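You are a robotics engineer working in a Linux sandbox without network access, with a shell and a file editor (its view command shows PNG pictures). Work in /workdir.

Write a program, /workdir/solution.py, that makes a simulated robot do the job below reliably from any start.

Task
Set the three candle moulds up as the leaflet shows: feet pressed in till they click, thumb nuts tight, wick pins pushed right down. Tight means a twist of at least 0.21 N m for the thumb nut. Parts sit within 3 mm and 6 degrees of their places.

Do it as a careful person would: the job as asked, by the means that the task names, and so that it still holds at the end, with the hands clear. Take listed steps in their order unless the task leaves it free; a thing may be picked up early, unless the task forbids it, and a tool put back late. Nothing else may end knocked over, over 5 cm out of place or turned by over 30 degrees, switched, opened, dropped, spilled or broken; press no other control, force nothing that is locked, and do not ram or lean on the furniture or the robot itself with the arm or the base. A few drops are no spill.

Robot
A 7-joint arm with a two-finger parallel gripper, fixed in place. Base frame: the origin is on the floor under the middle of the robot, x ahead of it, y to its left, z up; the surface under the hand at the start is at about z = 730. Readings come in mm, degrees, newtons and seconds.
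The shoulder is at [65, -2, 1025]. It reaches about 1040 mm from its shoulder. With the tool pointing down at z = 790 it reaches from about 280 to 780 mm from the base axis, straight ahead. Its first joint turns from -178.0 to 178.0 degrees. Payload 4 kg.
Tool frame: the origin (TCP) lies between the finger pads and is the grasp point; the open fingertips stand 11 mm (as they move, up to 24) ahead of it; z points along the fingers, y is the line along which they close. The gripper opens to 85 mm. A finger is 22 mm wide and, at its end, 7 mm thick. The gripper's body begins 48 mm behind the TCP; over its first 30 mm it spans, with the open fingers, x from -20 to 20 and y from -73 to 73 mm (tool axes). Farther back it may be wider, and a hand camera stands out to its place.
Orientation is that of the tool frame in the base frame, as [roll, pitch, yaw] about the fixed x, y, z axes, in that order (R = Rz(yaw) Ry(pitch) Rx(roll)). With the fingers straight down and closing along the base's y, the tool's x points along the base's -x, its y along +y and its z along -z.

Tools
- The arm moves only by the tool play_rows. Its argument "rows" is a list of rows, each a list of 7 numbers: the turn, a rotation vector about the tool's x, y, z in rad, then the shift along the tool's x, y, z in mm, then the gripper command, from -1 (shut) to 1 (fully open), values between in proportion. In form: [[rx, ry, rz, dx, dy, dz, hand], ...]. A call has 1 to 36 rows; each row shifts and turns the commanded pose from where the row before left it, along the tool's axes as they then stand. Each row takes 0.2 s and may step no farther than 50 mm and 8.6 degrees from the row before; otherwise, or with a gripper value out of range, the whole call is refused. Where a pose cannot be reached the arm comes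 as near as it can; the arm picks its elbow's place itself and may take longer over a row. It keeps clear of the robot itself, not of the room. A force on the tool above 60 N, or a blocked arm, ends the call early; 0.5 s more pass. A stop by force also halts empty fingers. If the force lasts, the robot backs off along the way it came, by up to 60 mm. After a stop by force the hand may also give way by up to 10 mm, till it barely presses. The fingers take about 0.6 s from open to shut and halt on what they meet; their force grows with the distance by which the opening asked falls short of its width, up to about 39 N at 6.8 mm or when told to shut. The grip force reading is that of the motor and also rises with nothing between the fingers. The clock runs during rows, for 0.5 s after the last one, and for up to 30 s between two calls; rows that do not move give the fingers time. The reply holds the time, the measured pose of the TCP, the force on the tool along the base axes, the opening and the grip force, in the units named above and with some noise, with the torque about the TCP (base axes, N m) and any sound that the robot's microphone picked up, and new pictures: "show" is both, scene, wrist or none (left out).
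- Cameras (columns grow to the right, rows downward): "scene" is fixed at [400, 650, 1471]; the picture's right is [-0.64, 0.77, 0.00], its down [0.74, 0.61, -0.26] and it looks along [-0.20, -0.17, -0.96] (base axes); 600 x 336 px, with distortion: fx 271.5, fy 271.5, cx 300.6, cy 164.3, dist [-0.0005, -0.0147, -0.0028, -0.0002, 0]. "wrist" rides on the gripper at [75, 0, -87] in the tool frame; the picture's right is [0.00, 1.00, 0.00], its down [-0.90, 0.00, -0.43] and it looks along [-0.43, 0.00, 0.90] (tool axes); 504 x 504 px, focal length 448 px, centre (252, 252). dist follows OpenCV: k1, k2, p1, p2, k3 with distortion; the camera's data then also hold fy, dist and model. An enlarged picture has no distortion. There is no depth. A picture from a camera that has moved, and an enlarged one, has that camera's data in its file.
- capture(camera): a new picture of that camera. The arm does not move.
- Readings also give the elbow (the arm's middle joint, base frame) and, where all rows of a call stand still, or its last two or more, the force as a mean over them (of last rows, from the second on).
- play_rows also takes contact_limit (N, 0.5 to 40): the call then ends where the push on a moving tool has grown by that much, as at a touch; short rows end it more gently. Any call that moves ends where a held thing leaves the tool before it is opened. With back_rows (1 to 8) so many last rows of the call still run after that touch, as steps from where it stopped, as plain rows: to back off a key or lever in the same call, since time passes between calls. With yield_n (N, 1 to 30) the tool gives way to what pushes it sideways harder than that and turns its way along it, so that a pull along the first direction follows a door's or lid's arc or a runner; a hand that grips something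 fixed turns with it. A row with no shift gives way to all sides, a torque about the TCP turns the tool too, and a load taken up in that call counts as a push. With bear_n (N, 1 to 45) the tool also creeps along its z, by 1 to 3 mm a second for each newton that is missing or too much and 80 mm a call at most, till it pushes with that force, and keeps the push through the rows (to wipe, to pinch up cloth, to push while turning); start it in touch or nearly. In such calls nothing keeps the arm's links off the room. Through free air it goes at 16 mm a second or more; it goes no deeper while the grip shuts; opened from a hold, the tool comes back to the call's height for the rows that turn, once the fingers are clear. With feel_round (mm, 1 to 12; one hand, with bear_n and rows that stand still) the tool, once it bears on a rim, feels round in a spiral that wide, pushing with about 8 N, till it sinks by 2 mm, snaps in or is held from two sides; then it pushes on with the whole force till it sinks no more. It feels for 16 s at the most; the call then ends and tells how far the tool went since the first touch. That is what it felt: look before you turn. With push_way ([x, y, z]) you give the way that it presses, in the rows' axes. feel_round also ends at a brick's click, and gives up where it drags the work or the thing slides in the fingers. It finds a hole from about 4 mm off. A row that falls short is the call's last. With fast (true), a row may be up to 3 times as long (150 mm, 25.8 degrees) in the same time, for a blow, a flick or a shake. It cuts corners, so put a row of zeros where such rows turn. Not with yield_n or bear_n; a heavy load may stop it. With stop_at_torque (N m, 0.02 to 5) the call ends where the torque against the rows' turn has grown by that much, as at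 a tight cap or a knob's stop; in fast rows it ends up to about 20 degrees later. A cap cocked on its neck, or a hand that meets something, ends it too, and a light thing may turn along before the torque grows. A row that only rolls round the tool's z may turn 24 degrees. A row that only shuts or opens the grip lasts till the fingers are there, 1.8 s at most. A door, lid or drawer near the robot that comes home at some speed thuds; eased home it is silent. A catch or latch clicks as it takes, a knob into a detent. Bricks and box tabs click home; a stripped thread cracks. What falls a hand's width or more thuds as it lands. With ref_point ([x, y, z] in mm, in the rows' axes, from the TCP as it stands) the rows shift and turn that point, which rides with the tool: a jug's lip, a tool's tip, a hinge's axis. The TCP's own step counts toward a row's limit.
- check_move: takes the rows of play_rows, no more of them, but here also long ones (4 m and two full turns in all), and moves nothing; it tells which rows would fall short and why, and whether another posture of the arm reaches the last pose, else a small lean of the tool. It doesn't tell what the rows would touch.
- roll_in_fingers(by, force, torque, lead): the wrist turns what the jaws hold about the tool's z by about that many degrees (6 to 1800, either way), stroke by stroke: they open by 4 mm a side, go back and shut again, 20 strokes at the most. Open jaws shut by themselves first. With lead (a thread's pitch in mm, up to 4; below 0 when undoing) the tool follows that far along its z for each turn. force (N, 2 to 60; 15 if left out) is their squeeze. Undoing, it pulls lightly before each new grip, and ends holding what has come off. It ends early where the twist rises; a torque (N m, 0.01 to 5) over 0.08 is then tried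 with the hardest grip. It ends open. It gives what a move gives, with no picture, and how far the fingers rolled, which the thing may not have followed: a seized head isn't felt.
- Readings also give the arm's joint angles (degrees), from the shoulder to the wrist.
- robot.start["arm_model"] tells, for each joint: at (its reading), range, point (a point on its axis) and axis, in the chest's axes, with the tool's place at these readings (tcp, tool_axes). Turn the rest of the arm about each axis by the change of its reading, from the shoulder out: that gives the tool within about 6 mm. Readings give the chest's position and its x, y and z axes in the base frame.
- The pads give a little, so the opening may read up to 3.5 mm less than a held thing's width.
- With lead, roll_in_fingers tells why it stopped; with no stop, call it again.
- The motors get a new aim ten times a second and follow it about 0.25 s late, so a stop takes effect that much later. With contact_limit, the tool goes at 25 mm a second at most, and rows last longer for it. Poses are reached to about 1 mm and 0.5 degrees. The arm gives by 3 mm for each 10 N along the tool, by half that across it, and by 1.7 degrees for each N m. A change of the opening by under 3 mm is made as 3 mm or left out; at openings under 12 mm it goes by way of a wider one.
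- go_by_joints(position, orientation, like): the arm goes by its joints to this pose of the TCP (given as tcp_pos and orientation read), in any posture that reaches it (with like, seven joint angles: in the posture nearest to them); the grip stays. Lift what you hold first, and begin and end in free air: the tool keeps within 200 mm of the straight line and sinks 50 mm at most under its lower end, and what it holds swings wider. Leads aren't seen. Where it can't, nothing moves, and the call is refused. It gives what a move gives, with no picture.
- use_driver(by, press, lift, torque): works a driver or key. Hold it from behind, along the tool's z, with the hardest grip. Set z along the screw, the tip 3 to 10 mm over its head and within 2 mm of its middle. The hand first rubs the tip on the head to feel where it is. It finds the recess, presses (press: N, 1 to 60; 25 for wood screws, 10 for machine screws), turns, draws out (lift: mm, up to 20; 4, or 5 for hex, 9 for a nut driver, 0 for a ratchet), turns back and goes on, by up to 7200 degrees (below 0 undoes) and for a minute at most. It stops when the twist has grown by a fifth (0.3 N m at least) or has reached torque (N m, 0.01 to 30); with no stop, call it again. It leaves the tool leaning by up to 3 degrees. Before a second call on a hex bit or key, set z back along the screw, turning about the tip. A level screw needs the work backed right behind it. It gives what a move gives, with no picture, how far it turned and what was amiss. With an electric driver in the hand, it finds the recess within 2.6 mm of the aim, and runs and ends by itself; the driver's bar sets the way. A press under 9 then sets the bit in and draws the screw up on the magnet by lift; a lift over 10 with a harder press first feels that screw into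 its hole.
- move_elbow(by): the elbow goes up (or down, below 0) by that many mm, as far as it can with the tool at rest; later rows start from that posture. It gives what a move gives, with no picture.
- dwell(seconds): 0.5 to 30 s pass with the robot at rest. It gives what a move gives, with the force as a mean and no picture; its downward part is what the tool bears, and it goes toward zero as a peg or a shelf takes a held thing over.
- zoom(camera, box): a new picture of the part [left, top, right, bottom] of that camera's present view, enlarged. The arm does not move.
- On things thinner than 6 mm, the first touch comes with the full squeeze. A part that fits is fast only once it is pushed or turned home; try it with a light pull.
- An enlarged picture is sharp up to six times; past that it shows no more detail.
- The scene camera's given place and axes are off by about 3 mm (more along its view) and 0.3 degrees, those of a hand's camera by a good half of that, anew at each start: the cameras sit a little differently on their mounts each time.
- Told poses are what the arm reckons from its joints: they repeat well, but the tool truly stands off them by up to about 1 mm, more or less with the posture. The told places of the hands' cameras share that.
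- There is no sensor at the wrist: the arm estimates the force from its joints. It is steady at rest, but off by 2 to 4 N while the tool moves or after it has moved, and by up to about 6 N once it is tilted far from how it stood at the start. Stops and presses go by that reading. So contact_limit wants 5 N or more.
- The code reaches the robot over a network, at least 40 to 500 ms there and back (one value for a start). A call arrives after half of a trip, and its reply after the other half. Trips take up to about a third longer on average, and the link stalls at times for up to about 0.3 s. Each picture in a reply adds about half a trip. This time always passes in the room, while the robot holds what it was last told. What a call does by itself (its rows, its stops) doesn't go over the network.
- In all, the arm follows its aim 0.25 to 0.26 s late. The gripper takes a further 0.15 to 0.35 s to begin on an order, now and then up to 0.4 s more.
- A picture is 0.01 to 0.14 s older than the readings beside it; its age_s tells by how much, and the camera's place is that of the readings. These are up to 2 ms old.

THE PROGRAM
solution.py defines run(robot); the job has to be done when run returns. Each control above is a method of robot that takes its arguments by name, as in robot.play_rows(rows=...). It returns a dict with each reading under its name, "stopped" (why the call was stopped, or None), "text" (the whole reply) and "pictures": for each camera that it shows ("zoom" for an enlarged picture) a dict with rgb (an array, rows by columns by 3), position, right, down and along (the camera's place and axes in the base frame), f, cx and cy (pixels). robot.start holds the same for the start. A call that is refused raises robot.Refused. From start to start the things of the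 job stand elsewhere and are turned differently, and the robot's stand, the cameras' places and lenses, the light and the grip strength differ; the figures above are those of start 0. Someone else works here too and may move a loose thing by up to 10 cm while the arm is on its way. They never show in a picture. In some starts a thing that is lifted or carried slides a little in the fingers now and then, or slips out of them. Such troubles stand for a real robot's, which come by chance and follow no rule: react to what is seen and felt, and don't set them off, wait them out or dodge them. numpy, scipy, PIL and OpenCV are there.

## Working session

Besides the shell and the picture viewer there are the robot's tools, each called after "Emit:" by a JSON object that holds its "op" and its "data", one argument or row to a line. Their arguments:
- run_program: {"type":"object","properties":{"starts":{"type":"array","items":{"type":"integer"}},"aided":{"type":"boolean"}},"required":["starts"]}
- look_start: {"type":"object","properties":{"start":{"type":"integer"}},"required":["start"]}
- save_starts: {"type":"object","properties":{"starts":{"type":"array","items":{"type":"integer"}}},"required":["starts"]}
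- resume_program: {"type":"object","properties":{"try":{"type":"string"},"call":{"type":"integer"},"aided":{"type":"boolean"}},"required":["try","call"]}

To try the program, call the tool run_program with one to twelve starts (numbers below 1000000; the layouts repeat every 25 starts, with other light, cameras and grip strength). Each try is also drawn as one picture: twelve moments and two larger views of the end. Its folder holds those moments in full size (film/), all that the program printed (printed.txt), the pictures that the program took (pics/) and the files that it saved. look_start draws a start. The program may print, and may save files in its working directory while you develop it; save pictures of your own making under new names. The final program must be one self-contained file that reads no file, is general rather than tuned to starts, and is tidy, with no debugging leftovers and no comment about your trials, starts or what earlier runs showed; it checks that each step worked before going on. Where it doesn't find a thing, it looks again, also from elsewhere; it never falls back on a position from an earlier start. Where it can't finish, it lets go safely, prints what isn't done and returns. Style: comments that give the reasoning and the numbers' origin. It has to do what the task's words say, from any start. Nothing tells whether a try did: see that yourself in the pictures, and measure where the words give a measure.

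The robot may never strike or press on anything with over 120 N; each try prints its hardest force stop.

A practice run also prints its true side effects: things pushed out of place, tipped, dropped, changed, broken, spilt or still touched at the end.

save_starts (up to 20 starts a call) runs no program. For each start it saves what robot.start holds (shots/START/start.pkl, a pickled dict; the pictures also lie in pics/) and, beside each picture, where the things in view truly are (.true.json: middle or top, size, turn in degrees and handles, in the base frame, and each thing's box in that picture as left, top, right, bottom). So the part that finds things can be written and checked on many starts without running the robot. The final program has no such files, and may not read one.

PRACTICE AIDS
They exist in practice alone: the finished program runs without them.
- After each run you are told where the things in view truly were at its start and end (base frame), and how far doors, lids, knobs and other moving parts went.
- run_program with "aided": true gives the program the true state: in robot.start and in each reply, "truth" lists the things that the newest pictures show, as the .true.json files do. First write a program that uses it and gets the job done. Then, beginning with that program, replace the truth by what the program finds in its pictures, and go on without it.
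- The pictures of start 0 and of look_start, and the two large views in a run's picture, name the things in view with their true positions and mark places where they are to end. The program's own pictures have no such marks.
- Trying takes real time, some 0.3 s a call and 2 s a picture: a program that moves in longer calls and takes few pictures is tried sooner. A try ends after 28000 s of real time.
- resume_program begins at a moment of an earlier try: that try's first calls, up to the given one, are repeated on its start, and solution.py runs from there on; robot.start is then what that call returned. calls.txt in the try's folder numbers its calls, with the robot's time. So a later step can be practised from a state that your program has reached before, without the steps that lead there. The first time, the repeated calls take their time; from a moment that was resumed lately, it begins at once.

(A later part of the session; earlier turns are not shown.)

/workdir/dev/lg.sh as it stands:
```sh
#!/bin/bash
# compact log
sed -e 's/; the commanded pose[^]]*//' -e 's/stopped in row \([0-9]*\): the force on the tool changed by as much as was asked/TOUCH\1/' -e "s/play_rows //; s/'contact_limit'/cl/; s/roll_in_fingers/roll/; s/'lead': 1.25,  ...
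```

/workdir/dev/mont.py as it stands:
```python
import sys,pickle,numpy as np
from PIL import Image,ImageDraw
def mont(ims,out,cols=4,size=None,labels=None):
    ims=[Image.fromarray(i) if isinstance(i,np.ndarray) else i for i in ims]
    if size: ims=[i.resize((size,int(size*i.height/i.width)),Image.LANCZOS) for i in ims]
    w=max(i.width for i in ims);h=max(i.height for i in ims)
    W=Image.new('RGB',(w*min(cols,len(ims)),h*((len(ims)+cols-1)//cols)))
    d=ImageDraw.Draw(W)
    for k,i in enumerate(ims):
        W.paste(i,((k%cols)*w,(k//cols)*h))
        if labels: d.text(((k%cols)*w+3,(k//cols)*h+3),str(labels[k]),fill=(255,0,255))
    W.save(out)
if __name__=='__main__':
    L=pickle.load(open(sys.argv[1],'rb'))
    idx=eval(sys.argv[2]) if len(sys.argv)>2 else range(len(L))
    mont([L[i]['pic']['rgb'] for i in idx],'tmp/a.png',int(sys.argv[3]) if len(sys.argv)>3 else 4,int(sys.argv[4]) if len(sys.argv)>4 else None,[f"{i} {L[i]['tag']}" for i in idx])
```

```bash
cd /workdir; cat src/e_search.py; cat src/c_arm.py
```

```text
# ------------------------------------------------------------------------------------------------
# Finding things whose place isn't known
# ------------------------------------------------------------------------------------------------

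def sweep(shape, T, views, shifts):
    """How well the edges' directions agree with the shape at T, for each of many shifts of it."""
    total, count = np.zeros(len(shifts)), np.zeros(len(shifts))
    for view in views:
        i, _, normals = outline(shape, T, view, clip=False)
        some = np.linspace(0, len(i) - 1, min(80, len(i))).astype(int)
        R, (nx, ny) = view.camera[:3, :3], normals[some].T.astype(np.float32)
        q = (((apply(T, shape.points[i[some]]) - view.eye) @ R).astype(np.float32)
             + (shifts @ R).astype(np.float32)[:, None])
        at = q[..., :2] * (view.f / np.maximum(q[..., 2:], 1)) + view.centre.astype(np.float32)
        field = sample(view.directions(apply(T, shape.middle)), at)
        total += field[..., 0] @ (nx * nx - ny * ny) + field[..., 1] @ (2 * nx * ny)
        count += sample(view.clear, at).mean(axis=1)
    # Half a view's worth of misses is added, so that a scrap at a picture's edge can't win.
    return total / 80 / (count + 0.5)


def matches(shape, poses, views, spots, most, apart):
    """The best poses of the shape, among these poses round the origin shifted to these spots.

    The outline depends on where a thing is seen from, so it is drawn anew for each 120 mm square.
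    """
    if not len(spots):
        return []
    scores, which = np.zeros(len(spots)), np.zeros(len(spots), int)
    squares = np.unique((spots[:, :2] - spots[:, :2].min(axis=0)) // 120, axis=0,
                        return_inverse=True)[1].ravel()
    for square in np.unique(squares):
        i = np.flatnonzero(squares == square)
        middle = spots[i].mean(axis=0)
        seeing = [view for view in views if view.sees(spots[i]).any()]
        table = np.array([sweep(shape, shifted(T, middle), seeing, spots[i] - middle)
                          for T in poses])
        scores[i], which[i] = table.max(axis=0), table.argmax(axis=0)
    found = []
    while len(found) < most and scores.max() > 0:
        best = scores.argmax()
        found.append(shifted(poses[which[best]], spots[best]))
        scores[np.linalg.norm(spots - spots[best], axis=1) < apart] = 0
    return found


NUDGES = np.array(list(itertools.product(np.arange(-3, 3.1, 1.5), repeat=3)))


def climb(shape, T, views, about, axes=(0, 1, 2)):
    """Shifts a rough pose, and turns it about these of its axes, while the edges agree better.

    A fit alone may take the inner edge of a thin rim for the outer one; this is too coarse for that.
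    """
    best = 0
    for step in (7, 3.5):
        angle = np.degrees(step / shape.radius)
        spins = [EYE] + [turn(T[:3, axis], way * angle) for axis in axes for way in (-1, 1)]
        for _ in range(6):
            poses = [turned(T, R, apply(T, about)) for R in spins]
            table = np.array([sweep(shape, A, views, NUDGES) for A in poses])
            if table.max() < best + 0.005:
                break
            spin, nudge = np.unravel_index(table.argmax(), table.shape)
            best, T = table.max(), shifted(poses[spin], NUDGES[nudge])
    return T


WIDE, NARROW = (5, 4, 3, 3, 2, 2, 1.5, 1.5), (3, 2, 2, 1.5, 1, 1)    # a fit's reaches


def find_flat(shape, views, spots, yaws):
    """Looks for the plate or the board on these spots. Returns the best fit's merit, and its pose."""
    poses = [pose(axes=turn(2, yaw)) for yaw in yaws]
    found = [(0, None)]
    for T in matches(shape, poses, views, spots, 3, 20):
        for yaw in (0, 180):    # end for end they look nearly the same, so both ways are fitted
            A = climb(shape, T @ pose(axes=turn(2, yaw)), views, (0, 0, 0), axes=[2])
            A = fit(shape, A, views, (8, 8, 3, 0.01, 0.01, 15), WIDE)
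            share, count = agreement(shape, A, views)
            found.append((share * min(count / 350, 1), levelled(A, T[2, 3])))
    return max(found, key=first)


def calibrate(survey, close, plate):
    """The error of the camera's mount, and the plate's pose.

    close holds four views of the plate with the hand turned by quarters. Each alone puts the plate
    off its place by the mount's error, which turns with the hand; so their mean is a good start.
    """
    views, seeming = survey + close, []
    for view in views:
        view.camera = view.told
    for view in close:
        T, = matches(PLATE, [pose(axes=plate[:3, :3])], [view], grid(plate, 14, 2), 1, 20) or [plate]
        T = climb(PLATE, T, [view], (0, 0, 0), axes=[2])
        seeming.append(fit(PLATE, T, [view], (8, 8, 3, 0.01, 0.01, 5), WIDE))
    plate = levelled(np.mean(seeming, axis=0), BOARD_Z)
    mount = pose(np.mean([(plate - T)[:3, 3] @ view.told[:3, :3]
                          for T, view in zip(seeming, close)], axis=0))
    moved = np.r_[mount[:3, 3], 0, 0, 0]
    # The mount is off by about 2 mm and 0.2 degrees. The plate lies level, on the board.
    prior = np.diag(1 / np.r_[[2.0] * 3, [0.004] * 3, 9, 9, 0.1, 1e-4, 1e-4, 0.1] ** 2)
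    for reach in (3, 2, 2, 1.5, 1, 0.7, 0.7):
        above = plate[2, 3] - BOARD_Z
        matrix, vector = prior.copy(), -prior @ np.r_[moved, 0, 0, above, 0, 0, 0]
        for view in views:
            view.camera = view.told @ mount
            rows, misses, weights, _ = edge_equations(PLATE, plate, view, reach, plate[:3, 3])
            spin = rows[:, 3:] + np.cross(plate[:3, 3] - view.eye, rows[:, :3])
            R = view.camera[:3, :3]
            rows = np.c_[-rows[:, :3] @ R, -spin @ R, rows]
            matrix += rows.T @ (rows * weights[:, None])
            vector += rows.T @ (weights * misses)
        step = np.linalg.solve(matrix, vector)
        moved += step[:6]
        mount = mount @ pose(step[:3], cv2.Rodrigues(step[3:6])[0])
        plate = shifted(turned(plate, cv2.Rodrigues(step[9:])[0], plate[:3, 3]), step[6:9])
    return mount, plate


def lying(part, tilts, step):
    """Poses of a part that touch the level z = 0, with the place to hold it over the origin.

    From one to the next, no point of the part moves much farther than step.
    """
    shape, hold = part.shape, part.hold
    coarse = np.degrees(step / np.linalg.norm(shape.cloud - hold, axis=1).max())
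    spin = np.degrees(step / np.linalg.norm(shape.cloud[:, :2], axis=1).max())
    for tilt in tilts:
        rolls = np.arange(0, 360 / part.sides, spin)
        yaws = np.arange(0, 360, coarse / max(np.sin(np.radians(tilt)), 1e-3))
        if part.kind == "bridge":
            yaws, rolls = np.arange(0, 360 if tilt else 180, spin), [0]
        elif tilt == 90:    # on its side it lies on a face, and a tube has two like ends
            yaws, rolls = yaws[yaws < (180 if part.kind == "tube" else 360)], [0]
        for yaw, roll in itertools.product(yaws, rolls):
            yield rested(part, turn(2, yaw) @ turn(0, tilt) @ turn(2, roll))


def colour_share(part, view, grey):
    """A picture of how far each pixel's surroundings have the part's colour."""
    tint = view.tint - grey
    if part.tint is None:
        mask = np.linalg.norm(tint, axis=2) < 0.3
    else:
        along, across = tint @ unit(part.tint), tint @ unit(part.tint[::-1] * [1, -1])
        mask = (along > 0.6 * np.linalg.norm(part.tint)) & (abs(across) < 0.55 * along)
    return cv2.GaussianBlur(mask.astype(np.float32), (0, 0), 3)


def has_colour(part, points, views, grey):
    """For each point, the mean share of the part's colour round it in the views that see it."""
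    seen = np.array([view.sees(points) for view in views])
    shares = [pick_up(colour_share(part, view, grey), view.project(points)) for view in views]
    return (seen * shares).sum(axis=0) / np.maximum(seen.sum(axis=0), 1)


SURE, LIKELY = 0.68, 0.55    # merits of a fit


def measure(part, T, views, scene):
    """Fits a loose part from the guess T. Returns the merit of the fit, and the pose.

    A right fit scores 0.6 to 0.95, a wrong one under 0.5. The pose has to rest on something. A
    slight tilt is hard to tell from none, so the part counts as upright unless that fits worse.
    """
    shape = part.shape
    views = [view for view in views if view.sees(apply(T, [part.hold]))[0]]
    if not views:
        return 0, T
    mounted = cKDTree(apply(scene.plate, scene.assembly.cloud))

    def merit(T):
        share, count = agreement(shape, T, views)
        cloud = apply(T, shape.cloud)
        floating = min(abs((cloud[:, 2] - scene.ground(cloud)).min()),
                       mounted.query(cloud, distance_upper_bound=30)[0].min())
        return share * count / (count + 20) - max(floating - 2.5, 0) / 30

    def stood(T):
        T = turned(T, swing(T[:3, 2], UP * np.sign(T[2, 2])), apply(T, part.hold))
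        T[2, 3] = scene.ground(T[None, :3, 3])[0] + shape.high[2] * (T[2, 2] < 0)
        doubt = (8, 8, 0.01, 0.7, 0.7, 0.01) if part.kind == "pin" else FLAT    # pins have play
        return fit(shape, T, views, doubt, NARROW)

    near = fit(shape, T, views, (2, 2, 1, 3, 3, 5), NARROW)
    far = fit(shape, climb(shape, T, views, part.hold), views, reaches=NARROW)
    near, far = (max((A @ end for end in part.ends), key=lambda A: A[2, 2]) for A in (near, far))
    # One view hardly tells a small part's tilt, so there the guess is given some credit.
    near, far = (merit(near), near), (merit(far), far)
    best = near if near[0] + 0.08 * (len(views) == 1) > far[0] else far
    level = [stood(A) for _, A in (near, far) if abs(A[2, 2]) > np.cos(np.radians(10))]
    if part.kind == "nut":      # from above, only its small collar tells which way up it is
        over = turned(T, T[:3, :3] @ DOWN @ T[:3, :3].T, apply(T, shape.middle))
        level += [stood(climb(shape, stood(A), views, part.hold, [2])) for A in (T, over)]
    share, T = max([(merit(A), A) for A in level], key=first, default=(-1, None))
    return (max(share, best[0]), T) if share > min(best[0] - 0.12, SURE) else best


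def find_part(part, views, scene, spots, guesses):
    """Looks for a part at these poses, then on these spots. Returns fits, the best first."""
    fits, leads = [measure(part, T, views, scene) for T in guesses], []
    if any(merit >= SURE for merit, _ in fits):
        return sorted(fits, key=first, reverse=True)
    spots = np.c_[spots[:, :2], scene.ground(spots)]
    taken = [apply(T, shape.cloud) for shape, T in scene.things(part) if shape is not HOLDER]
    spots = spots[cKDTree(np.concatenate(taken)[:, :2]).query(spots[:, :2])[0] > part.width / 3]

    def try_out(tilts, spots, most):
        poses = list(lying(part, tilts, 8))
        spots = spots[has_colour(part, spots + apply(poses[0], part.hold), views, scene.grey) > 0.3]
        for rank, T in enumerate(matches(part.shape, poses, views, spots, most, part.width * 0.8)):
            leads.append((rank, apply(T, part.hold)))
            fits.append(measure(part, T, views, scene))
            if fits[-1][0] >= SURE:
                return True

    # Most parts stand upright or nearly so. Other ways to lie are tried only if none fits well.
    if not (try_out([0], spots, 5) or part.kind in ("tube", "pin") and try_out([90], spots, 5)):
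        for _, lead in sorted(leads, key=first)[:6]:
            near = spots[np.linalg.norm((spots - lead)[:, :2], axis=1) < 25]
            if any(try_out(tilts, near, 1) for tilts in ([17], [45], [90], [180])):
                break
    return sorted(fits, key=first, reverse=True)


def usual_tint(views, points):
    return np.median(np.concatenate([pick_up(view.tint, view.project(points))[view.sees(points)]
                                     for view in views]), axis=0)


def bare_ground(view, scene):
    """The pixels that show the empty board or table."""
    rows, columns = np.indices(view.rgb.shape[:2])
    rays = np.dstack([columns - view.centre[0], rows - view.centre[1], np.full(rows.shape, view.f)])
    rays = rays @ view.camera[:3, :3].T
    hits = view.eye + rays * (BOARD_Z - view.eye[2]) / rays[..., 2:]
    outside = (abs(apply(inverse(scene.board), hits)[..., :2]) - BOARD_HALF).max(axis=2)
    light, bare = view.smooth.sum(axis=2), np.zeros(rows.shape, bool)
    for area, tint in ((outside < 6, scene.grey), (outside > -6, scene.table_tint)):
        alike = area & (np.linalg.norm(view.tint - tint, axis=2) < 0.17)
        if alike.any():     # shade is ground too, but white paper or cloth is not
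            bare |= alike & (light < 1.35 * np.median(light[alike]))
    return cv2.morphologyEx(bare.astype(np.uint8), cv2.MORPH_OPEN, np.ones((5, 5)))


def find_clutter(views, scene):
    """Points round the space that other things may fill: all that no view has seen through.

    Views from above can't bound the height of wide things, so that is taken from what they are:
    cloths and tins stay under 65 mm, and the leaflet leans back from 15 mm behind the board.
    """
    u, v, h = np.meshgrid(*(np.arange(*span, 6.0) for span in ((-520, 560), (-170, 400), (6, 275))),
                          indexing="ij")
    filled = h < np.maximum(1.45 * (v - BOARD_HALF[1] - 15), 65)
    points = apply(scene.board, np.stack([u, v, h], axis=-1)[filled])
    empty = points[:, 2] < scene.ground(points, 4) + 4
    for view in views:
        # How far each pixel sees: to the ground, or to one of the known things.
        free = bare_ground(view, scene) * np.float32(9999)
        for shape, T in sorted(scene.things(), key=lambda thing: apply(thing[1], thing[0].middle)[2]):
            for face in apply(T, shape.faces):
                corners = np.round(view.project(face)).astype(np.int32)
                depth = float(np.linalg.norm(face - view.eye, axis=1).max())
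                cv2.fillConvexPoly(free, corners, depth)
                cv2.polylines(free, [corners], True, depth, 5)
        free = cv2.dilate(free, np.ones((3, 3))) * view.clear
        empty |= np.linalg.norm(points - view.eye, axis=1) < pick_up(free, view.project(points))
    known = cKDTree(np.concatenate([apply(T, shape.cloud) for shape, T in scene.things()]))
    empty |= known.query(points, distance_upper_bound=12)[0] < 12
    filled[filled] = ~empty
    solid = ndimage.binary_opening(filled, np.ones((2, 2, 1)))
    shell = solid & ~ndimage.binary_erosion(solid, border_value=1)
    return apply(scene.board, np.stack([u, v, h], axis=-1)[shell])


# ------------------------------------------------------------------------------------------------
# The arm and the hand
# ------------------------------------------------------------------------------------------------

# From robot.start["arm_model"]. The arm is straight at 735 mm; its wrist bends by 117 degrees and
# rolls by 175 at the most. The limits here leave room for small corrections.
SHOULDER = np.array([60.0, 0.0, 1025.0])
UPPER_ARM, FOREARM, WRIST_TO_TCP = 420.8, 314.4, 309.5
SHORTEST, LONGEST, BEND_LIMIT, TWIST_LIMIT = 250.0, 732.0, 113.0, 155.0
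LEAN_LIMIT = 58.0       # leaning farther from upright, the hand's body would come down on things
WIDE_OPEN = 85.0
CLEAR_Z = 1070.0        # above everything: the leaflet's top is at 1000
CAMERA = pose((75, 0, -87), turn(2, 90) @ turn(0, -25.5))   # in the tool, as the manual gives it


class Trouble(Exception):
    """A step did not go as it should."""


class FellShort(Trouble):
    """The arm didn't get to a pose that should be in its reach."""


class PlateMoved(Trouble):
    """The base plate isn't where it was."""


def fingertip(opening):
    """How far the fingertips stand ahead of the TCP. The fingers swing on links 57.5 mm long."""
    return np.sqrt(57.5 ** 2 - (opening / 2 - 5.5) ** 2) - 33


def hand_boxes(opening):
    """Boxes round the hand in tool axes, as x, y and z ranges, measured in pictures of it."""
    tip, y = fingertip(opening), opening / 2
    finger = [[(-11, 11), (y, y + 7.5), (tip - 38, tip)],           # pad
              [(-8, 8), (y + 7, y + 15), (tip - 38, tip - 7)],      # its backing
              [(-16, 16), (y - 3, y + 31), (tip - 56, tip - 36)],   # knuckle
              [(-20, 20), (0, max(y + 31, 66)), (-98, tip - 56)]]   # links
    other = [[x, (-far, -near), z] for x, (near, far), z in finger]
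    body = [[(-20, 20), (-40, 40), (-98, -48)],                     # palm
            [(-38, 38), (-38, 38), (-300, -95)],                    # motor and wrist
            [(-55, -37), (-17, 17), (-120, -84)],                   # box on the motor's back
            [(62, 98), (-17, 17), (-116, -82)],                     # camera
            [(38, 64), (-10, 10), (-126, -103)],                    # its bracket
            [(37, 82), (-47, 47), (-162, -135)]]                    # housing on the wrist
    return np.array(finger + other + body, float)


def box_corners(boxes):
    return np.stack([boxes[:, [0, 1, 2], pick] for pick in itertools.product((0, 1), repeat=3)], 1)


def box_faces(boxes):
    sides = [[0, 1, 3, 2], [4, 6, 7, 5], [0, 4, 5, 1], [2, 3, 7, 6], [0, 2, 6, 4], [1, 5, 7, 3]]
    return box_corners(boxes)[:, sides].reshape(-1, 4, 3)


def to_course(T, roll=0.0):
    """A pose as the wrist's place, the tool's lean, and its twist against the arm's heading.

    The twist is about the last joint's angle, and is given within half a turn of roll. Straight
    lines in these numbers stay in reach and don't wind that joint past its stop.
    """
    wrist, lean = T[:3, 3] - WRIST_TO_TCP * T[:3, 2], swing(-UP, T[:3, 2])
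    twist = heading(lean.T @ T[:3, 0]) - heading(wrist - SHOULDER)
    return np.r_[wrist, cv2.Rodrigues(lean)[0].ravel()[:2], roll + wrap(twist - roll)]


def from_course(course):
    R = (cv2.Rodrigues(np.r_[course[3:5], 0])[0]
         @ turn(2, course[5] + heading(course[:3] - SHOULDER)) @ DOWN)
    return pose(course[:3] + WRIST_TO_TCP * R[:, 2], R)


def strain(T):
    """How awkward a pose is for the arm with its elbow up; infinite if it is out of reach."""
    if -T[2, 2] < np.cos(np.radians(LEAN_LIMIT)):
        return np.inf
    course = to_course(T)
    out, twist, lean = course[:3] - SHOULDER, abs(course[5]), angle_between(T[:3, 2], -UP)
    stretch = np.linalg.norm(out)
    if not SHORTEST < stretch < LONGEST or twist > TWIST_LIMIT:
        return np.inf
    droop = np.arccos((stretch ** 2 + FOREARM ** 2 - UPPER_ARM ** 2) / (2 * stretch * FOREARM))
    bend = angle_between(turn(np.cross(UP, out), np.degrees(droop)) @ out, T[:3, 2])
    if bend > BEND_LIMIT:
        return np.inf
    return (max(stretch - 705, 0) / 4 + max(290 - stretch, 0) / 10 + max(twist - 100, 0) / 25
            + max(bend - 102, 0) / 5 + (lean / 25) ** 2)


def within_stretch(course, stretch=720.0):
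    """The course point, drawn in toward the robot if the arm would be too short for it."""
    out = course[:3] - SHOULDER
    share = np.sqrt(stretch ** 2 - out[2] ** 2) / np.hypot(*out[:2])
    return np.r_[SHOULDER[:2] + out[:2] * min(share, 1), course[2:]]


def steps_between(a, b, step=36.0):
    """Poses from course point a to b, at most this many mm and 7.5 degrees apart."""
    for count in itertools.count(1):
        poses = [from_course(a + (b - a) * t) for t in np.linspace(0, 1, count + 1)]
        if all(np.linalg.norm(A[:3, 3] - B[:3, 3]) <= step and turn_between(A, B) <= 7.5
               for A, B in itertools.pairwise(poses)):
            return poses[1:]


def overview(point):
    """The tool's pose from which the camera looks down on a point, 430 mm away and above all things.

    The point shows a little above the picture's middle, clear of the fingers. The camera looks
    straight down at 550 mm from the shoulder, and inward or outward elsewhere, as the arm allows.
    """
    out = point[:2] - SHOULDER[:2]
    pitch = np.clip(25.5 + (np.linalg.norm(out) - 550) / 25, 12, 42)
    R = turn(2, heading(out)) @ DOWN @ turn(1, pitch)
    T = pose(np.r_[point[:2], TABLE_Z + 30] - R @ apply(CAMERA, [0, -40, 430]), R)
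    return from_course(within_stretch(to_course(T)))


class Arm:
    """The robot's controls in terms of poses. Every move is reckoned from the measured pose."""

    def __init__(self, robot):
        self.robot = robot
        self.opening = WIDE_OPEN
        self.mount = np.eye(4)      # how the camera truly sits against its told place
        self.offset = np.eye(4)     # from the tool's told pose to the one that the camera's implies
        self.sounds = []
        self.read(robot.start)

    def read(self, reply):
        axes = Rotation.from_euler("xyz", reply["orientation"], degrees=True).as_matrix()
        self.told = pose(reply["tcp_pos"], axes)
        self.tool = self.told @ self.offset
        self.sounds += re.findall("snap|click|pop|thud|crack", str(reply.get("heard")))
        self.width, self.roll = reply["gripper_width"], reply["joint angles"][6]
        self.stopped = reply["stopped"]
        return self.stopped

    def follow(self, poses, **options):
        """Plays a row to each pose. Returns why the arm stopped early, if it did."""
        rows = []
        for A, B in itertools.pairwise([self.tool] + poses):
            step = inverse(A) @ B
            rows.append([*map(float, Rotation.from_matrix(step[:3, :3]).as_rotvec()),
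                         *map(float, step[:3, 3]), float(self.opening / WIDE_OPEN * 2 - 1)])
        for start in range(0, len(rows), 36):
            if self.read(self.robot.play_rows(rows=rows[start:start + 36], **options)):
                break
        return self.stopped

    def line(self, goal, step=20.0, **options):
        """Moves straight to a nearby pose, this many mm a row."""
        shift = goal[:3, 3] - self.tool[:3, 3]
        spin = Rotation.from_matrix(goal[:3, :3] @ self.tool[:3, :3].T).as_rotvec()
        count = int(max(np.linalg.norm(shift) / step, np.degrees(np.linalg.norm(spin)) / 6)) + 1
        poses = [pose(self.tool[:3, 3] + shift * t, cv2.Rodrigues(spin * t)[0] @ self.tool[:3, :3])
                 for t in np.arange(1, count + 1) / count]
        return self.follow(poses, **options)

    def shift(self, by, **options):
        return self.line(shifted(self.tool, by), **options)

    def glide(self, goal, heights):
        """Comes down on a pose through these heights above it.

        The joints' friction leaves each move about 0.5 mm off, partly by chance. Making up only
        part of the miss in each step evens that out, where making up all of it would swing.
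        """
        self.line(shifted(goal, heights[0] * UP))
        for height in heights[1:]:
            self.shift((goal[:3, 3] - self.tool[:3, 3]) * [0.6, 0.6, 1] + height * UP)

    def retreat(self, by):
        """Draws the open hand back. The robot may take that for the loss of a part, and stop once."""
        goal = backed(self.tool, by)
        if self.line(goal):
            self.line(goal)

    def untangle(self):
        """The elbow may swing aside till the wrist meets its stops. This brings it up again."""
        ahead = float(heading(self.tool[:3, 3] - SHOULDER))
        place = SHOULDER + turn(2, ahead) @ [420, 0, CLEAR_Z - SHOULDER[2]]
        self.read(self.robot.go_by_joints(position=place.tolist(), orientation=[180, 0, ahead],
                                          like=[ahead, 15, 0, 90, 0, 75, 0]))

    def grip(self, opening):
        self.opening = float(np.clip(opening, 0, WIDE_OPEN))
        self.follow([self.tool])

    def roll_fingers(self, **options):
        """Turns a nut. Returns why that ended, and leaves the fingers open."""
        why = self.read(self.robot.roll_in_fingers(lead=THREAD_LEAD, **options))
        self.grip(NUT.high[0] * 2 + PLAY)
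        return why or ""

    def look(self, at=None):
        """A view from the hand's camera, or one enlarged four times round this point."""
        if at is None:
            picture = self.robot.capture(camera="wrist")["pictures"]["wrist"]
        else:
            x, y, z = apply(inverse(self.tool @ CAMERA), at)
            corner = np.clip(np.array([x, y]) / z * 448 + 252 - 63, 0, 504 - 126).astype(int)
            box = [*corner.tolist(), *(corner + 126).tolist()]
            picture = self.robot.zoom(camera="wrist", box=box)["pictures"]["zoom"]
        view = View(picture)
        view.camera = view.told @ self.mount
        # The told poses of tool and camera differ by up to 1 mm, by the posture. Things are
        # measured from the camera's, so the tool's is brought into line with that.
        if at is None:
            self.tool = view.told @ inverse(CAMERA)
            self.offset = inverse(self.told) @ self.tool
        view.hand = view.cover = apply(self.tool, box_faces(hand_boxes(self.width)[:8]))
        return view
```

```bash
cd /workdir; wc -l tmp/p9a.txt; grep -E "FAIL|LOOP" tmp/p9a.txt; for s in 104 107 111 112 115 116 117 121 123 124; do dev/lg.sh 028_start$s 120 | grep "inspect None" | head -1; done; cat tmp/p9.py; cat dev/hooks.py; cat dev/faults.py; cat dev/build.sh
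```

```text
51 tmp/p9a.txt
106 square foot  t  0 at[-221.  -56.   14.] r723 gap56 7,0,0,0:1+1S 7,0,0,0:2+1S 7,0,0,0:2+1S 7,0,0,0:2+1S 7,0,0,0:2+1S 7,0,0,0:2+1S LOOP 5s
 418 942 inspect None 0.88 [-0.2 0.2 0.3] y-163.6 t0.5 v58
 377 838 inspect None 0.86 [-0.2 0.3 0.9] y167.0 t0.5 v55
 355 860 inspect None 0.82 [-0.3 0.2 1. ] y103.1 t0.5 v50
 388 828 inspect None 0.81 [-0.5 0.1 0.8] y-163.3 t0.3 v57
 380 906 inspect None 0.93 [-0.1 0.2 4.6] y-165.9 t0.7 v60
 408 946 inspect None 0.82 [-0.4 0.2 0.3] y167.8 t0.6 v60
 401 986 inspect None 0.88 [-0.2 0.3 0.2] y-14.7 t0.7 v62
 453 1058 inspect None 0.84 [-0.8 0.3 1. ] y164.9 t0.6 v62
 491 1040 inspect None 0.86 [-0.6 0.1 0.2] y106.2 t0.5 v72
 386 934 inspect None 0.94 [-0.1 0.3 3.2] y166.1 t0.3 v53
# dropped or moved parts: how often can the planner get them back?  args: seed count [kinds] [moved]
exec(open('dev/ld.py').read())
class J: pass
rng=np.random.default_rng(int(sys.argv[1])); kinds=sys.argv[3].split(',') if len(sys.argv)>3 else 0; moved=len(sys.argv)>4
files=[f for f in sorted(glob.glob('runs/02[67]*/state_*')) if not kinds or any(k in f.split('state_')[1] for k in kinds)]
for it in range(int(sys.argv[2])):
    f=rng.choice(files); run=f.split('/')[1]
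    sc,st=state(f); j=J(); j.scene=sc
    todo=[p for p,d in zip(sc.parts,st.get('done',[p.placed for p in sc.parts])) if not d and not p.placed]
    if not todo or todo[0].T is None or todo[0].kind not in f: continue
    p=todo[0]; a=p.T[:3,3].copy(); b=apply(sc.plate@p.place,[0,0,0])
    others=cKDTree(np.r_[Room(sc,p).points,grid(shifted(sc.plate,6*UP),PLATE_HALF,4)])
    for _ in range(200):
        tilt=0 if moved else rng.choice({'pin':[90],'bridge':[0],'tube':[0,90,90]}.get(p.kind,[0,90,180,180]))
        R=turn(2,rng.uniform(0,360))@turn(0,tilt+(3 if p.kind=='pin' else 0)*-1)
        xy=(a+(b-a)*rng.uniform()+rng.normal(0,40,3))[:2] if not moved else (a+turn(2,rng.uniform(0,360))@[rng.uniform(30,100),0,0])[:2]
        T=pose([*(xy-(R@p.shape.middle)[:2]),0],R)
        c=apply(T,p.shape.cloud); g=sc.ground(c)
        T[2,3]=(g-c[:,2]).max()
        if g.max()<745 and np.ptp(g)<1 and others.query(apply(T,p.shape.cloud))[0].min()>(10 if moved else 3): break
    else: continue
    p.T=T; t0=time.time(); out=f'{run[9:]:3s} {p.name[:12]:12s} t{tilt:3d} at{apply(inverse(sc.plate),apply(T,p.shape.middle)).round()} r{np.hypot(*(T[:2,3]-SHOULDER[:2])):.0f} gap{others.query(apply(T,p.shape.cloud))[0].min():.0f}'
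    for k in range(6):
        room=Room(sc,p)
        try: g,spots=Job.choose(j,p)
        except Trouble as e: out+=' FAIL'; pickle.dump((f,sc.parts.index(p),T),open(f'tmp/fail_{sys.argv[1]}_{it}.pkl','wb')); out+=f' {it}'; break
        sp=spots or sc.places(p); c,spot=room.best_spot(g.T,g.width,sp,20 if spots else p.entry-p.rest+20)
        out+=f" {','.join(str(int(x)) for x in g.style[1:])}:{room.cost(p.T@g.T,g.width,LIFT):.0f}+{c:.0f}{'S' if spots else ''}"
        p.T=spot
        if not spots: break
        p.T[2,3]-=apply(spot,p.shape.cloud)[:,2].min()-739
    else: out+=' LOOP'
    print(out,f'{time.time()-t0:.0f}s',flush=True)


# ---- dev hooks ----
import pickle, time, traceback
np.set_printoptions(precision=2, suppress=True, linewidth=200)
STD = ('clock','tcp_pos','orientation','wrist_force','moment','gripper_width','grip_force','joint angles','elbow','chest position','chest axes')
def draw(v, items, k=1):
    im = cv2.resize(v.rgb, None, fx=k, fy=k, interpolation=cv2.INTER_CUBIC)
    for sh, T in items:
        for p in outline(sh, T, v)[1]:
            cv2.circle(im, tuple(np.round(((p + .5) * k - .5) * 16).astype(int)), 10, (255, 0, 255), -1, cv2.LINE_AA, 4)
    return im
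_n = [0]; _J = [None]; _T0 = time.time()
def show(tag, v, items=()):
    _n[0] += 1
    cv2.imwrite(f'v{_n[0]:03d}_{tag}.jpg', draw(v, items)[..., ::-1]); return f'[v{_n[0]}]'
def ps(T):
    return None if T is None else f"{T[:3,3].round(1)} y{heading(T[:3,0]):.1f} t{angle_between(T[:3,2],UP):.1f}"
def log(*a):
    r = _J[0].arm.robot
    with open('log.txt', 'a') as f: print(f'{r.n:4d} {r.t:6.0f}', *a, file=f)
class Spy:
    def __init__(s, robot): s.r = robot; s.start = robot.start; s.Refused = robot.Refused; s.n = 0; s.t = 0; s.truth = {}
    def __getattr__(s, name):
        def call(**kw):
            r = getattr(s.r, name)(**kw); s.n += 1; s.t = r.get('clock', s.t)
            extra = [l[:150] for l in r['text'].split('\n') if l.split(':')[0] not in STD and "joints allow" not in l and not l.startswith(("mean force", "picture", "truth")) and l.strip()]
            if 'tcp_pos' in r and (extra or name == 'roll_in_fingers'):
                log('     *', name, {k: (round(v, 2) if isinstance(v, float) else v) for k, v in kw.items() if k != 'rows'}, r['tcp_pos'], 'F', r['wrist_force'], 'w', r['gripper_width'], extra)
            if 'tcp_pos' in r:
                with open('arm.txt', 'a') as f: print(s.n, name, len(kw.get('rows', [])), r['clock'], r['tcp_pos'], r['orientation'], r['wrist_force'], r['moment'], r['gripper_width'], r['joint angles'], r['stopped'], file=f)
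            return r
        return call
def _wrap(cls, name, after=None, before=None):
    old = getattr(cls, name)
    def new(self, *a, **k):
        if before: before(self, *a)
        r = old(self, *a, **k)
        if after: after(self, r, *a)
        return r
    setattr(cls, name, new)
_V = []
def _looked(arm, v, *a):
    _V.append(v); del _V[:-2]
_wrap(Arm, 'look', _looked)
_measure, _find_part, _find_flat = measure, find_part, find_flat
_in = [0]
def measure(part, T, views, scene):
    m, A = _measure(part, T, views, scene)
    if not _in[0]: log('  gate', part.name, round(m, 2), 'moved', (apply(A, part.hold) - apply(T, part.hold)).round(1), 'tilt', round(angle_between(A[:3, 2], UP), 1), show('gate', views[0], [(part.shape, A)]))
    return m, A
def find_part(part, views, scene, spots, guesses):
    _in[0] = 1; t = time.time(); F = _find_part(part, views, scene, spots, guesses); _in[0] = 0
    log('  find', part.name, len(views), [(round(float(m), 2), apply(T, part.shape.middle).round().astype(int).tolist(), round(angle_between(T[:3, 2], UP))) for m, T in F[:1 if F and F[0][0] > SURE else 4]], f'{time.time()-t:.0f}s', [show('near', v, [(part.shape, F[0][1])] if F else []) for v in views] if len(views) < 3 else '')
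    return F
def find_flat(shape, views, spots, yaws):
    m, T = _find_flat(shape, views, spots, yaws); log('  flat', round(m, 2), ps(T)); return m, T
def _dump(j, tag):
    sc = j.scene
    pickle.dump(dict(n=j.arm.robot.n, mount=j.arm.mount, offset=j.arm.offset, opening=j.arm.opening, sounds=j.arm.sounds, plate=sc.plate, board=sc.board, grey=sc.grey, table_tint=sc.table_tint, clutter=sc.clutter.astype(np.float32), parts=[(p.T, p.placed) for p in sc.parts], done=[p.done for p in sc.parts], tight=j.tight), open(f'state_{j.arm.robot.n:04d}_{tag}.pkl', 'wb'))
def _saved(j, views):
    pickle.dump([(v.rgb, v.f, v.centre, v.told, v.hand) for v in views], open(f'views_{j.arm.robot.n:04d}.pkl', 'wb'))
_wrap(Job, 'survey', _saved)
_wrap(Job, 'take_stock', lambda j, r: log('stock', 'mount', j.arm.mount[:3, 3], ps(j.scene.plate), len(j.scene.clutter)))
_wrap(Job, 'attend_to', None, lambda j, p, s: (_dump(j, p.kind), log('==', p.name, ps(p.T), f'real {time.time()-_T0:.0f}s')))
_wrap(Job, 'choose', lambda j, r, p: log('  grasp', tuple(map(float, r[0].style)), 'staged' if r[1] else 'direct', 'lean', round(angle_between((p.T @ r[0].T)[:3, 2], -UP))))
_wrap(Job, 'take', lambda j, r, p: log('  took', j.arm.width))
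_wrap(Job, 'recover', None, lambda j, p, t: log('!! TROUBLE', repr(t), ' < '.join(f'{f.name}:{f.lineno}' for f in traceback.extract_tb(t.__traceback__)[::-1] if f.name != 'new')))
_mh = Job.measure_held
def _held(j, views):
    was = j.in_hand
    try: _mh(j, views)
    finally:
        T = j.arm.tool @ j.in_hand; covers = [v.cover for v in views]
        for v in views: v.cover = v.hand
        log('  held', np.round(agreement(j.held.shape, T, views), 2), 'slid', (apply(j.in_hand, j.held.hold) - apply(was, j.held.hold)).round(1), round(turn_between(was, j.in_hand), 1), [show('held', v, [(j.held.shape, T)]) for v in views])
        for v, c in zip(views, covers): v.cover = c
Job.measure_held = _held
_mp = Job.measure_plate
def _plate(j, views):
    was = j.scene.plate
    try: _mp(j, views)
    finally:
        a = agreement(j.scene.assembly, j.scene.plate, views)
        if a[0] < .62 or distance(was, j.scene.plate) > 1.2: log('  plate', np.round(a, 2), 'moved', (j.scene.plate - was)[:3, 3].round(1), show('plate', views[0], [(j.scene.assembly, j.scene.plate)]))
Job.measure_plate = _plate
_ins = Job.inspect
_rf = refit; _R = [None]
def refit(shape, T, views, *a, **k):
    r = _rf(shape, T, views, *a, **k); _R[0] = r; return r
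def _inspect(j, p):
    r = None
    try:
        r = _ins(j, p); return r
    finally:
        a, T = _R[0]; log('  inspect', r if r is None else round(r, 2), np.round(a, 2), ps(inverse(j.scene.plate @ p.place) @ T), show('inspect', _V[-1], [(p.shape, T)]))
_wrap(Job, 'press', lambda j, r, *a: log('  pressed', round(r, 2)))
Job.inspect = _inspect
_wrap(Arm, 'glide', lambda a, r, g, h: h[-1] < 3 and log('  glide miss', (a.tool - g)[:3, 3].round(2), round(turn_between(a.tool, g), 2)))
_init = Job.__init__
def _new(j, robot):
    _J[0] = j; _init(j, Spy(robot))
Job.__init__ = _new

# ---- dev: drops parts on purpose, to practise the recovery ----
_rng = [None]; _todo = {}
_take = Job.take
def _dropping(j, part):
    if _rng[0] is None:
        _rng[0] = g = np.random.default_rng(int(abs(j.arm.mount[0, 3]) * 1e6))
        for kind, p in DROPS.items():
            if g.random() < p: ps_ = j.scene.of_kind(kind); _todo[id(ps_[g.integers(len(ps_))])] = 1
    spots = _take(j, part); g = _rng[0]; a = j.arm
    if _todo.pop(id(part), 0):
        a.shift(g.uniform(0, 110) * UP)
        if part.kind != 'pin':
            a.line(turned(a.tool, turn([*g.normal(size=2), 0], g.uniform(0, 35)), a.tool[:3, 3]))
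        else:
            a.shift(np.r_[g.normal(size=2) * 2, 0])
        log('## DROP', part.name, ps(a.tool @ j.in_hand))
        a.grip(a.width + 12); a.grip(0); j.check()
    return spots
Job.take = _dropping
DROPS = dict(foot=1, tube=.6, bridge=.4, nut=1, pin=1)
#!/bin/bash
# dev/build.sh [extra files]  -> solution.py
cd /workdir; cat src/*.py "$@" > solution.py; python -c "compile(open('solution.py').read(),'s','exec')"
```

```bash
cd /workdir; cat dev/ld.py; cat dev/ed.py; dev/lg.sh 027_start106 150 | head -60
```

```text
import sys,pickle,glob,time;sys.path.insert(0,'/workdir/dev')
from mont import mont
src=''.join(open(f).read() for f in sorted(glob.glob('/workdir/src/*.py')))
exec(compile(src,'src','exec'))
np.set_printoptions(precision=2,suppress=True,linewidth=180)
def load(s,run='009'):
    L=pickle.load(open(f'/workdir/runs/{run}_start{s}/log.pkl','rb'));T={}
    for e in L:
        for t in e['truth'] or []: T[(t['name'],tuple(t['centre']))]=t
    return L,list(T.values())
def draw(v,items,k=1):
    im=cv2.resize(v.rgb,None,fx=k,fy=k,interpolation=cv2.INTER_CUBIC)
    for sh,T in items:
        for p in outline(sh,T,v)[1]:
            cv2.circle(im,tuple(np.round(((p+.5)*k-.5)*16).astype(int)),10,(255,0,255),-1,cv2.LINE_AA,4)
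    return im
def mk(e):
    v=View(e['pic']); tool=v.told@inverse(CAMERA); v.hand=v.cover=apply(tool,box_faces(hand_boxes(e['w'])[:8])); return v
def base(s):
    L,T=load(s); t=[t for t in T if t['name']=='mould base plate'][0]
    P=pose([*t['centre'][:2],739],turn(2,t['yaw']))
    vs=[mk(e) for e in L if e['tag'] in('survey','cal')]
    P=fit(PLATE,P,vs,doubt=(8,8,3,.01,.01,5)); m,P=calibrate(vs,P)
    sc=Scene(); sc.plate=P; vs=vs[:8]
    sc.board=fit(BOARD,P@pose([0,-30,-9]),vs,FLAT,WIDE); sc.holder=sc.board@pose([0,134,9])
    g=grid(sc.board@pose(9*UP),BOARD_HALF-10,10)
    sc.grey=np.median(np.concatenate([pick_up(v.tint,v.project(g))[v.sees(g)] for v in vs]),axis=0)
    g=grid(sc.board,BOARD_HALF+30,10); g=g[sc.ground(g,8)==730]
    sc.table_tint=np.median(np.concatenate([pick_up(v.tint,v.project(g))[v.sees(g)] for v in vs]),axis=0)
    return sc,vs,T
def tname(t): return t['name'].replace('mould ','').replace('wick bridge','bridge')
def crops(shape,T,vs,half=60,k=3,about=None):
    out=[]
    for v in vs:
        c=apply(T,shape.middle if about is None else about)
        if not v.sees(c[None])[0]: continue
        im=cv2.resize(v.rgb,None,fx=k,fy=k,interpolation=cv2.INTER_CUBIC)
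        _,px,n=outline(shape,T,v); off=edge_offsets(v,px,n,2) if len(px) else []
        for p,o in zip(px,off): cv2.circle(im,tuple(np.round(((p+.5)*k-.5)*16).astype(int)),14,(0,255,0) if abs(o)<1 else (255,0,0),-1,cv2.LINE_AA,4)
        out.append(cv2.getRectSubPix(im,(2*half*k,2*half*k),tuple(map(float,v.project(c)*k))))
    return out
import json
from PIL import Image
def pics(run,w=85):
    out=[]
    for f in sorted(glob.glob(f'/workdir/runs/{run}/pics/*_wrist.json'))[1:]:
        j=json.load(open(f)); j['rgb']=np.array(Image.open(f[:-5]+'.png').convert('RGB'))
        out.append(mk(dict(pic=j,w=w)))
    return out
def ps(T):
    return None if T is None else f"{T[:3,3].round(1)} y{heading(T[:3,0]):.1f} t{angle_between(T[:3,2],UP):.1f}"
def state(f):
    st=pickle.load(open(glob.glob(f)[0],'rb')); sc=Scene()
    for k in ('plate','board','grey','table_tint','clutter'): setattr(sc,k,st[k])
    sc.holder=sc.board@pose(HOLDER_PLACE)
    for p,(T,pl) in zip(sc.parts,st['parts']): p.T,p.placed=T,pl
    sc.mark(sc.parts[0],sc.parts[0].placed)
    return sc,st
import re
def view_at(run,call,st=None):
    "the wrist view taken at (or last before) this call; .tool is the tool's pose"
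    caps=[int(l.split()[0]) for l in open(f'runs/{run}/calls.txt') if 'capture' in l]
    k=max(i for i,c in enumerate(caps) if c<=call); f=sorted(glob.glob(f'runs/{run}/pics/*_wrist.json'),key=lambda f:int(f.split('/')[-1].split('_')[0]))[1:][k]
    w=[float(re.findall(r'\] ([\d.]+) \[',l)[-1]) for l in open(f'runs/{run}/arm.txt') if int(l.split()[0])<=caps[k]][-1]
    j=json.load(open(f)); j['rgb']=np.array(Image.open(f[:-5]+'.png').convert('RGB'))
    v=mk(dict(pic=j,w=w)); v.tool=v.told@inverse(CAMERA); v.w=w
    if st: v.camera=v.told@st['mount']
    return v
def events(run,word,name=None):
    "(call, line, part name, grasp style) of log lines with this word"
    cur=g=None
    for l in open(f'runs/{run}/log.txt'):
        if '==' in l: cur=re.search(r'== ([a-z -]+)',l)[1].strip()
        if ' grasp ' in l: g=tuple(map(float,re.search(r'\((.*?)\)',l)[1].split(',')))
        if f' {word} ' in l and (name is None or cur and name in cur): yield int(l.split()[0]),l,cur,g
def state_at(run,call):
    return state([f for f in sorted(glob.glob(f'runs/{run}/state_*')) if int(f.split('state_')[1][:4])<=call][-1])
RUNS=lambda pat='02[6-9]*': [d[5:] for d in sorted(glob.glob('runs/'+pat))]
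class Ed:
    def __init__(s,p): s.p='/workdir/'+p; s.s=open(s.p).read()
    def __enter__(s): return s
    def __exit__(s,t,*a):
        if t is None: open(s.p,'w').write(s.s)
    def __call__(s,a,b):
        assert s.s.count(a)==1,(s.s.count(a),a); s.s=s.s.replace(a,b)
    def span(s,a,b,new):
        assert s.s.count(a)==1,(s.s.count(a),a)
        i=s.s.index(a); j=s.s.index(b,i+len(a)) if b else len(s.s); s.s=s.s[:i]+new+s.s[j:]
 3 6 flat 0.28 [166.2 745.5 739. ] y90.3 t0.0
 5 11 flat 0.83 [450.3 421.6 739. ] y-89.9 t0.0
 7 17 flat 0.95 [449.5 421.1 739. ] y-89.8 t0.0
 31 58 flat 0.83 [421.2 420.6 730. ] y90.0 t0.0
 31 58 find round foot 8 [(0.81, [566, 656, 753], 0)] 2s 
 31 58 find wick pin 8 [(0.8, [555, 480, 800], 1)] 3s 
 31 58 find wick pin 8 [(0.8, [555, 422, 800], 1)] 2s 
 31 58 find wick pin 8 [(0.7, [555, 359, 800], 1)] 1s 
 31 58 find thumb nut 8 [(0.71, [239, 357, 738], 0)] 2s 
 31 58 find thumb nut 8 [(0.66, [302, 565, 747], 0), (0.65, [302, 565, 747], 0), (0.64, [302, 565, 747], 0), (0.43, [302, 565, 751], 170)] 42s 
 31 58 find six-sided foot 8 [(0.76, [293, 724, 751], 14)] 2s 
 31 58 find square foot 8 [(0.77, [427, 607, 753], 0)] 4s 
 31 58 find bridge 8 [(0.86, [348, 421, 746], 0)] 44s 
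 31 58 find round tube 8 [(0.69, [275, 258, 779], 0)] 44s 
 31 58 find six-sided tube 8 [(0.73, [387, 192, 779], 0)] 4s 
 31 58 find square tube 8 [(0.6, [458, 221, 779], 0), (0.53, [539, 35, 751], 87), (0.43, [460, 219, 779], 0), (0.38, [453, 213, 785], 16)] 67s 
 35 97 find thumb nut 2 [(0.66, [302, 565, 747], 0), (0.64, [302, 565, 747], 0), (0.64, [303, 565, 748], 11), (0.37, [298, 561, 754], 87)] 2s [v1, v2]
 39 104 find square tube 2 [(0.81, [458, 221, 779], 0)] 1s [v3, v4]
 39 104 stock mount [ 0.29 -0.19 1.76] [450.2 420.7 739. ] y-90.0 t0.0 15283
 39 104 == square foot [427.3 606.7 739. ] y83.5 t0.0 real 319s
 39 104 grasp (0.0, -15.0, 1.0, 0.0) direct lean 15
 42 114 gate square foot 0.89 moved [ 0.2 -0.1 0. ] tilt 0.0 v5
 48 122 took 48.8
 51 134 held [ 0.87 283. ] slid [ 0.1 -0.1 0.5] 0.3 [v6]
 55 136 held [ 0.86 283. ] slid [ 0.1 -0. -0.1] 0.1 [v7]
 59 139 glide miss [-0.35 0.14 2.08] 0.23
 63 142 inspect 1.7 [ 0.93 284. ] [ 0.2 -0.2 1.7] y-89.9 t0.3 v8
 69 156 * {cl: 15} [450.5, 496.2, 804.0] F [-0.1, -1.3, 2.4] w 24.0 [TOUCH10]
 70 158 * {cl: 25} [450.5, 495.2, 803.1] F [-0.2, -0.7, 4.6] w 24.0 [heard: snap, TOUCH11]
 72 161 pressed -0.49
 73 161 inspect 0.95 [ 0.9 266. ] [-0.7 0. 1. ] y-90.0 t0.7 v9
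 73 161 == round foot [566.3 655.6 739. ] y-1.6 t0.0 real 355s
 73 161 grasp (0.0, 30.0, 0.0, 6.0) staged lean 30
 76 168 gate round foot 0.89 moved [-0.1 -0. -0. ] tilt 0.0 v10
 82 175 took 53.2
 84 178 held [ 0.94 234. ] slid [ 0.1 -0.1 -0.5] 0.5 [v11]
 88 184 grasp (0.0, 7.5, 0.0, 0.0) direct lean 7
 91 188 gate round foot 0.88 moved [ 0.4 -0.4 -0.1] tilt 0.0 v12
 97 196 took 53.6
 99 200 held [ 0.9 302. ] slid [ 0.2 -0.1 0.1] 0.4 [v13]
 99 200 plate [ 0.92 408. ] moved [-0.3 -1.5 -0.6] v14
 103 202 held [ 0.91 301. ] slid [ 0.1 0. -0.1] 0.0 [v15]
 107 205 glide miss [0.64 0.03 3.02] 0.17
 111 208 inspect 1.37 [ 0.91 323. ] [-0.6 -0.2 1.4] y112.7 t0.8 v16
 117 218 * {cl: 15} [450.1, 420.6, 804.4] F [-1.3, 0.6, 1.8] w 24.4 [TOUCH9]
 118 220 * {cl: 25} [450.3, 420.5, 803.1] F [0.3, -0.8, 2.4] w 24.4 [heard: snap, TOUCH10]
 120 222 pressed -0.14
 121 222 inspect 0.53 [ 0.88 318. ] [-0.6 0.2 0.5] y112.7 t0.4 v17
 121 222 == six-sided foot [293.1 720.6 736.9] y16.2 t13.6 real 399s
 121 222 grasp (0.0, 30.0, 0.0, 6.0) staged lean 17
 124 228 gate six-sided foot 0.88 moved [-0.1 -0.5 0.4] tilt 13.4 v18
 130 236 took 52.8
 132 240 held [ 0.97 208. ] slid [-0.2 -0.2 0.8] 0.2 [v19]
 134 242 * {cl: 5} [359.3, 660.2, 766.0] F [0.6, 0.6, 1.8] w 52.8 [TOUCH5]
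 136 245 grasp (0.0, -15.0, 1.0, 0.0) direct lean 15
 139 253 gate six-sided foot 0.86 moved [ 0.7 -1.3 -0.5] tilt 0.0 v20
 145 260 took 52.8
 147 266 held [ 0.85 266. ] slid [-0.1 -0.2 -0.4] 0.3 [v21]
 151 268 held [ 0.83 266. ] slid [0. 0. 0.] 0.1 [v22]
 155 271 glide miss [-0.08 -0.22 2.38] 0.16
```

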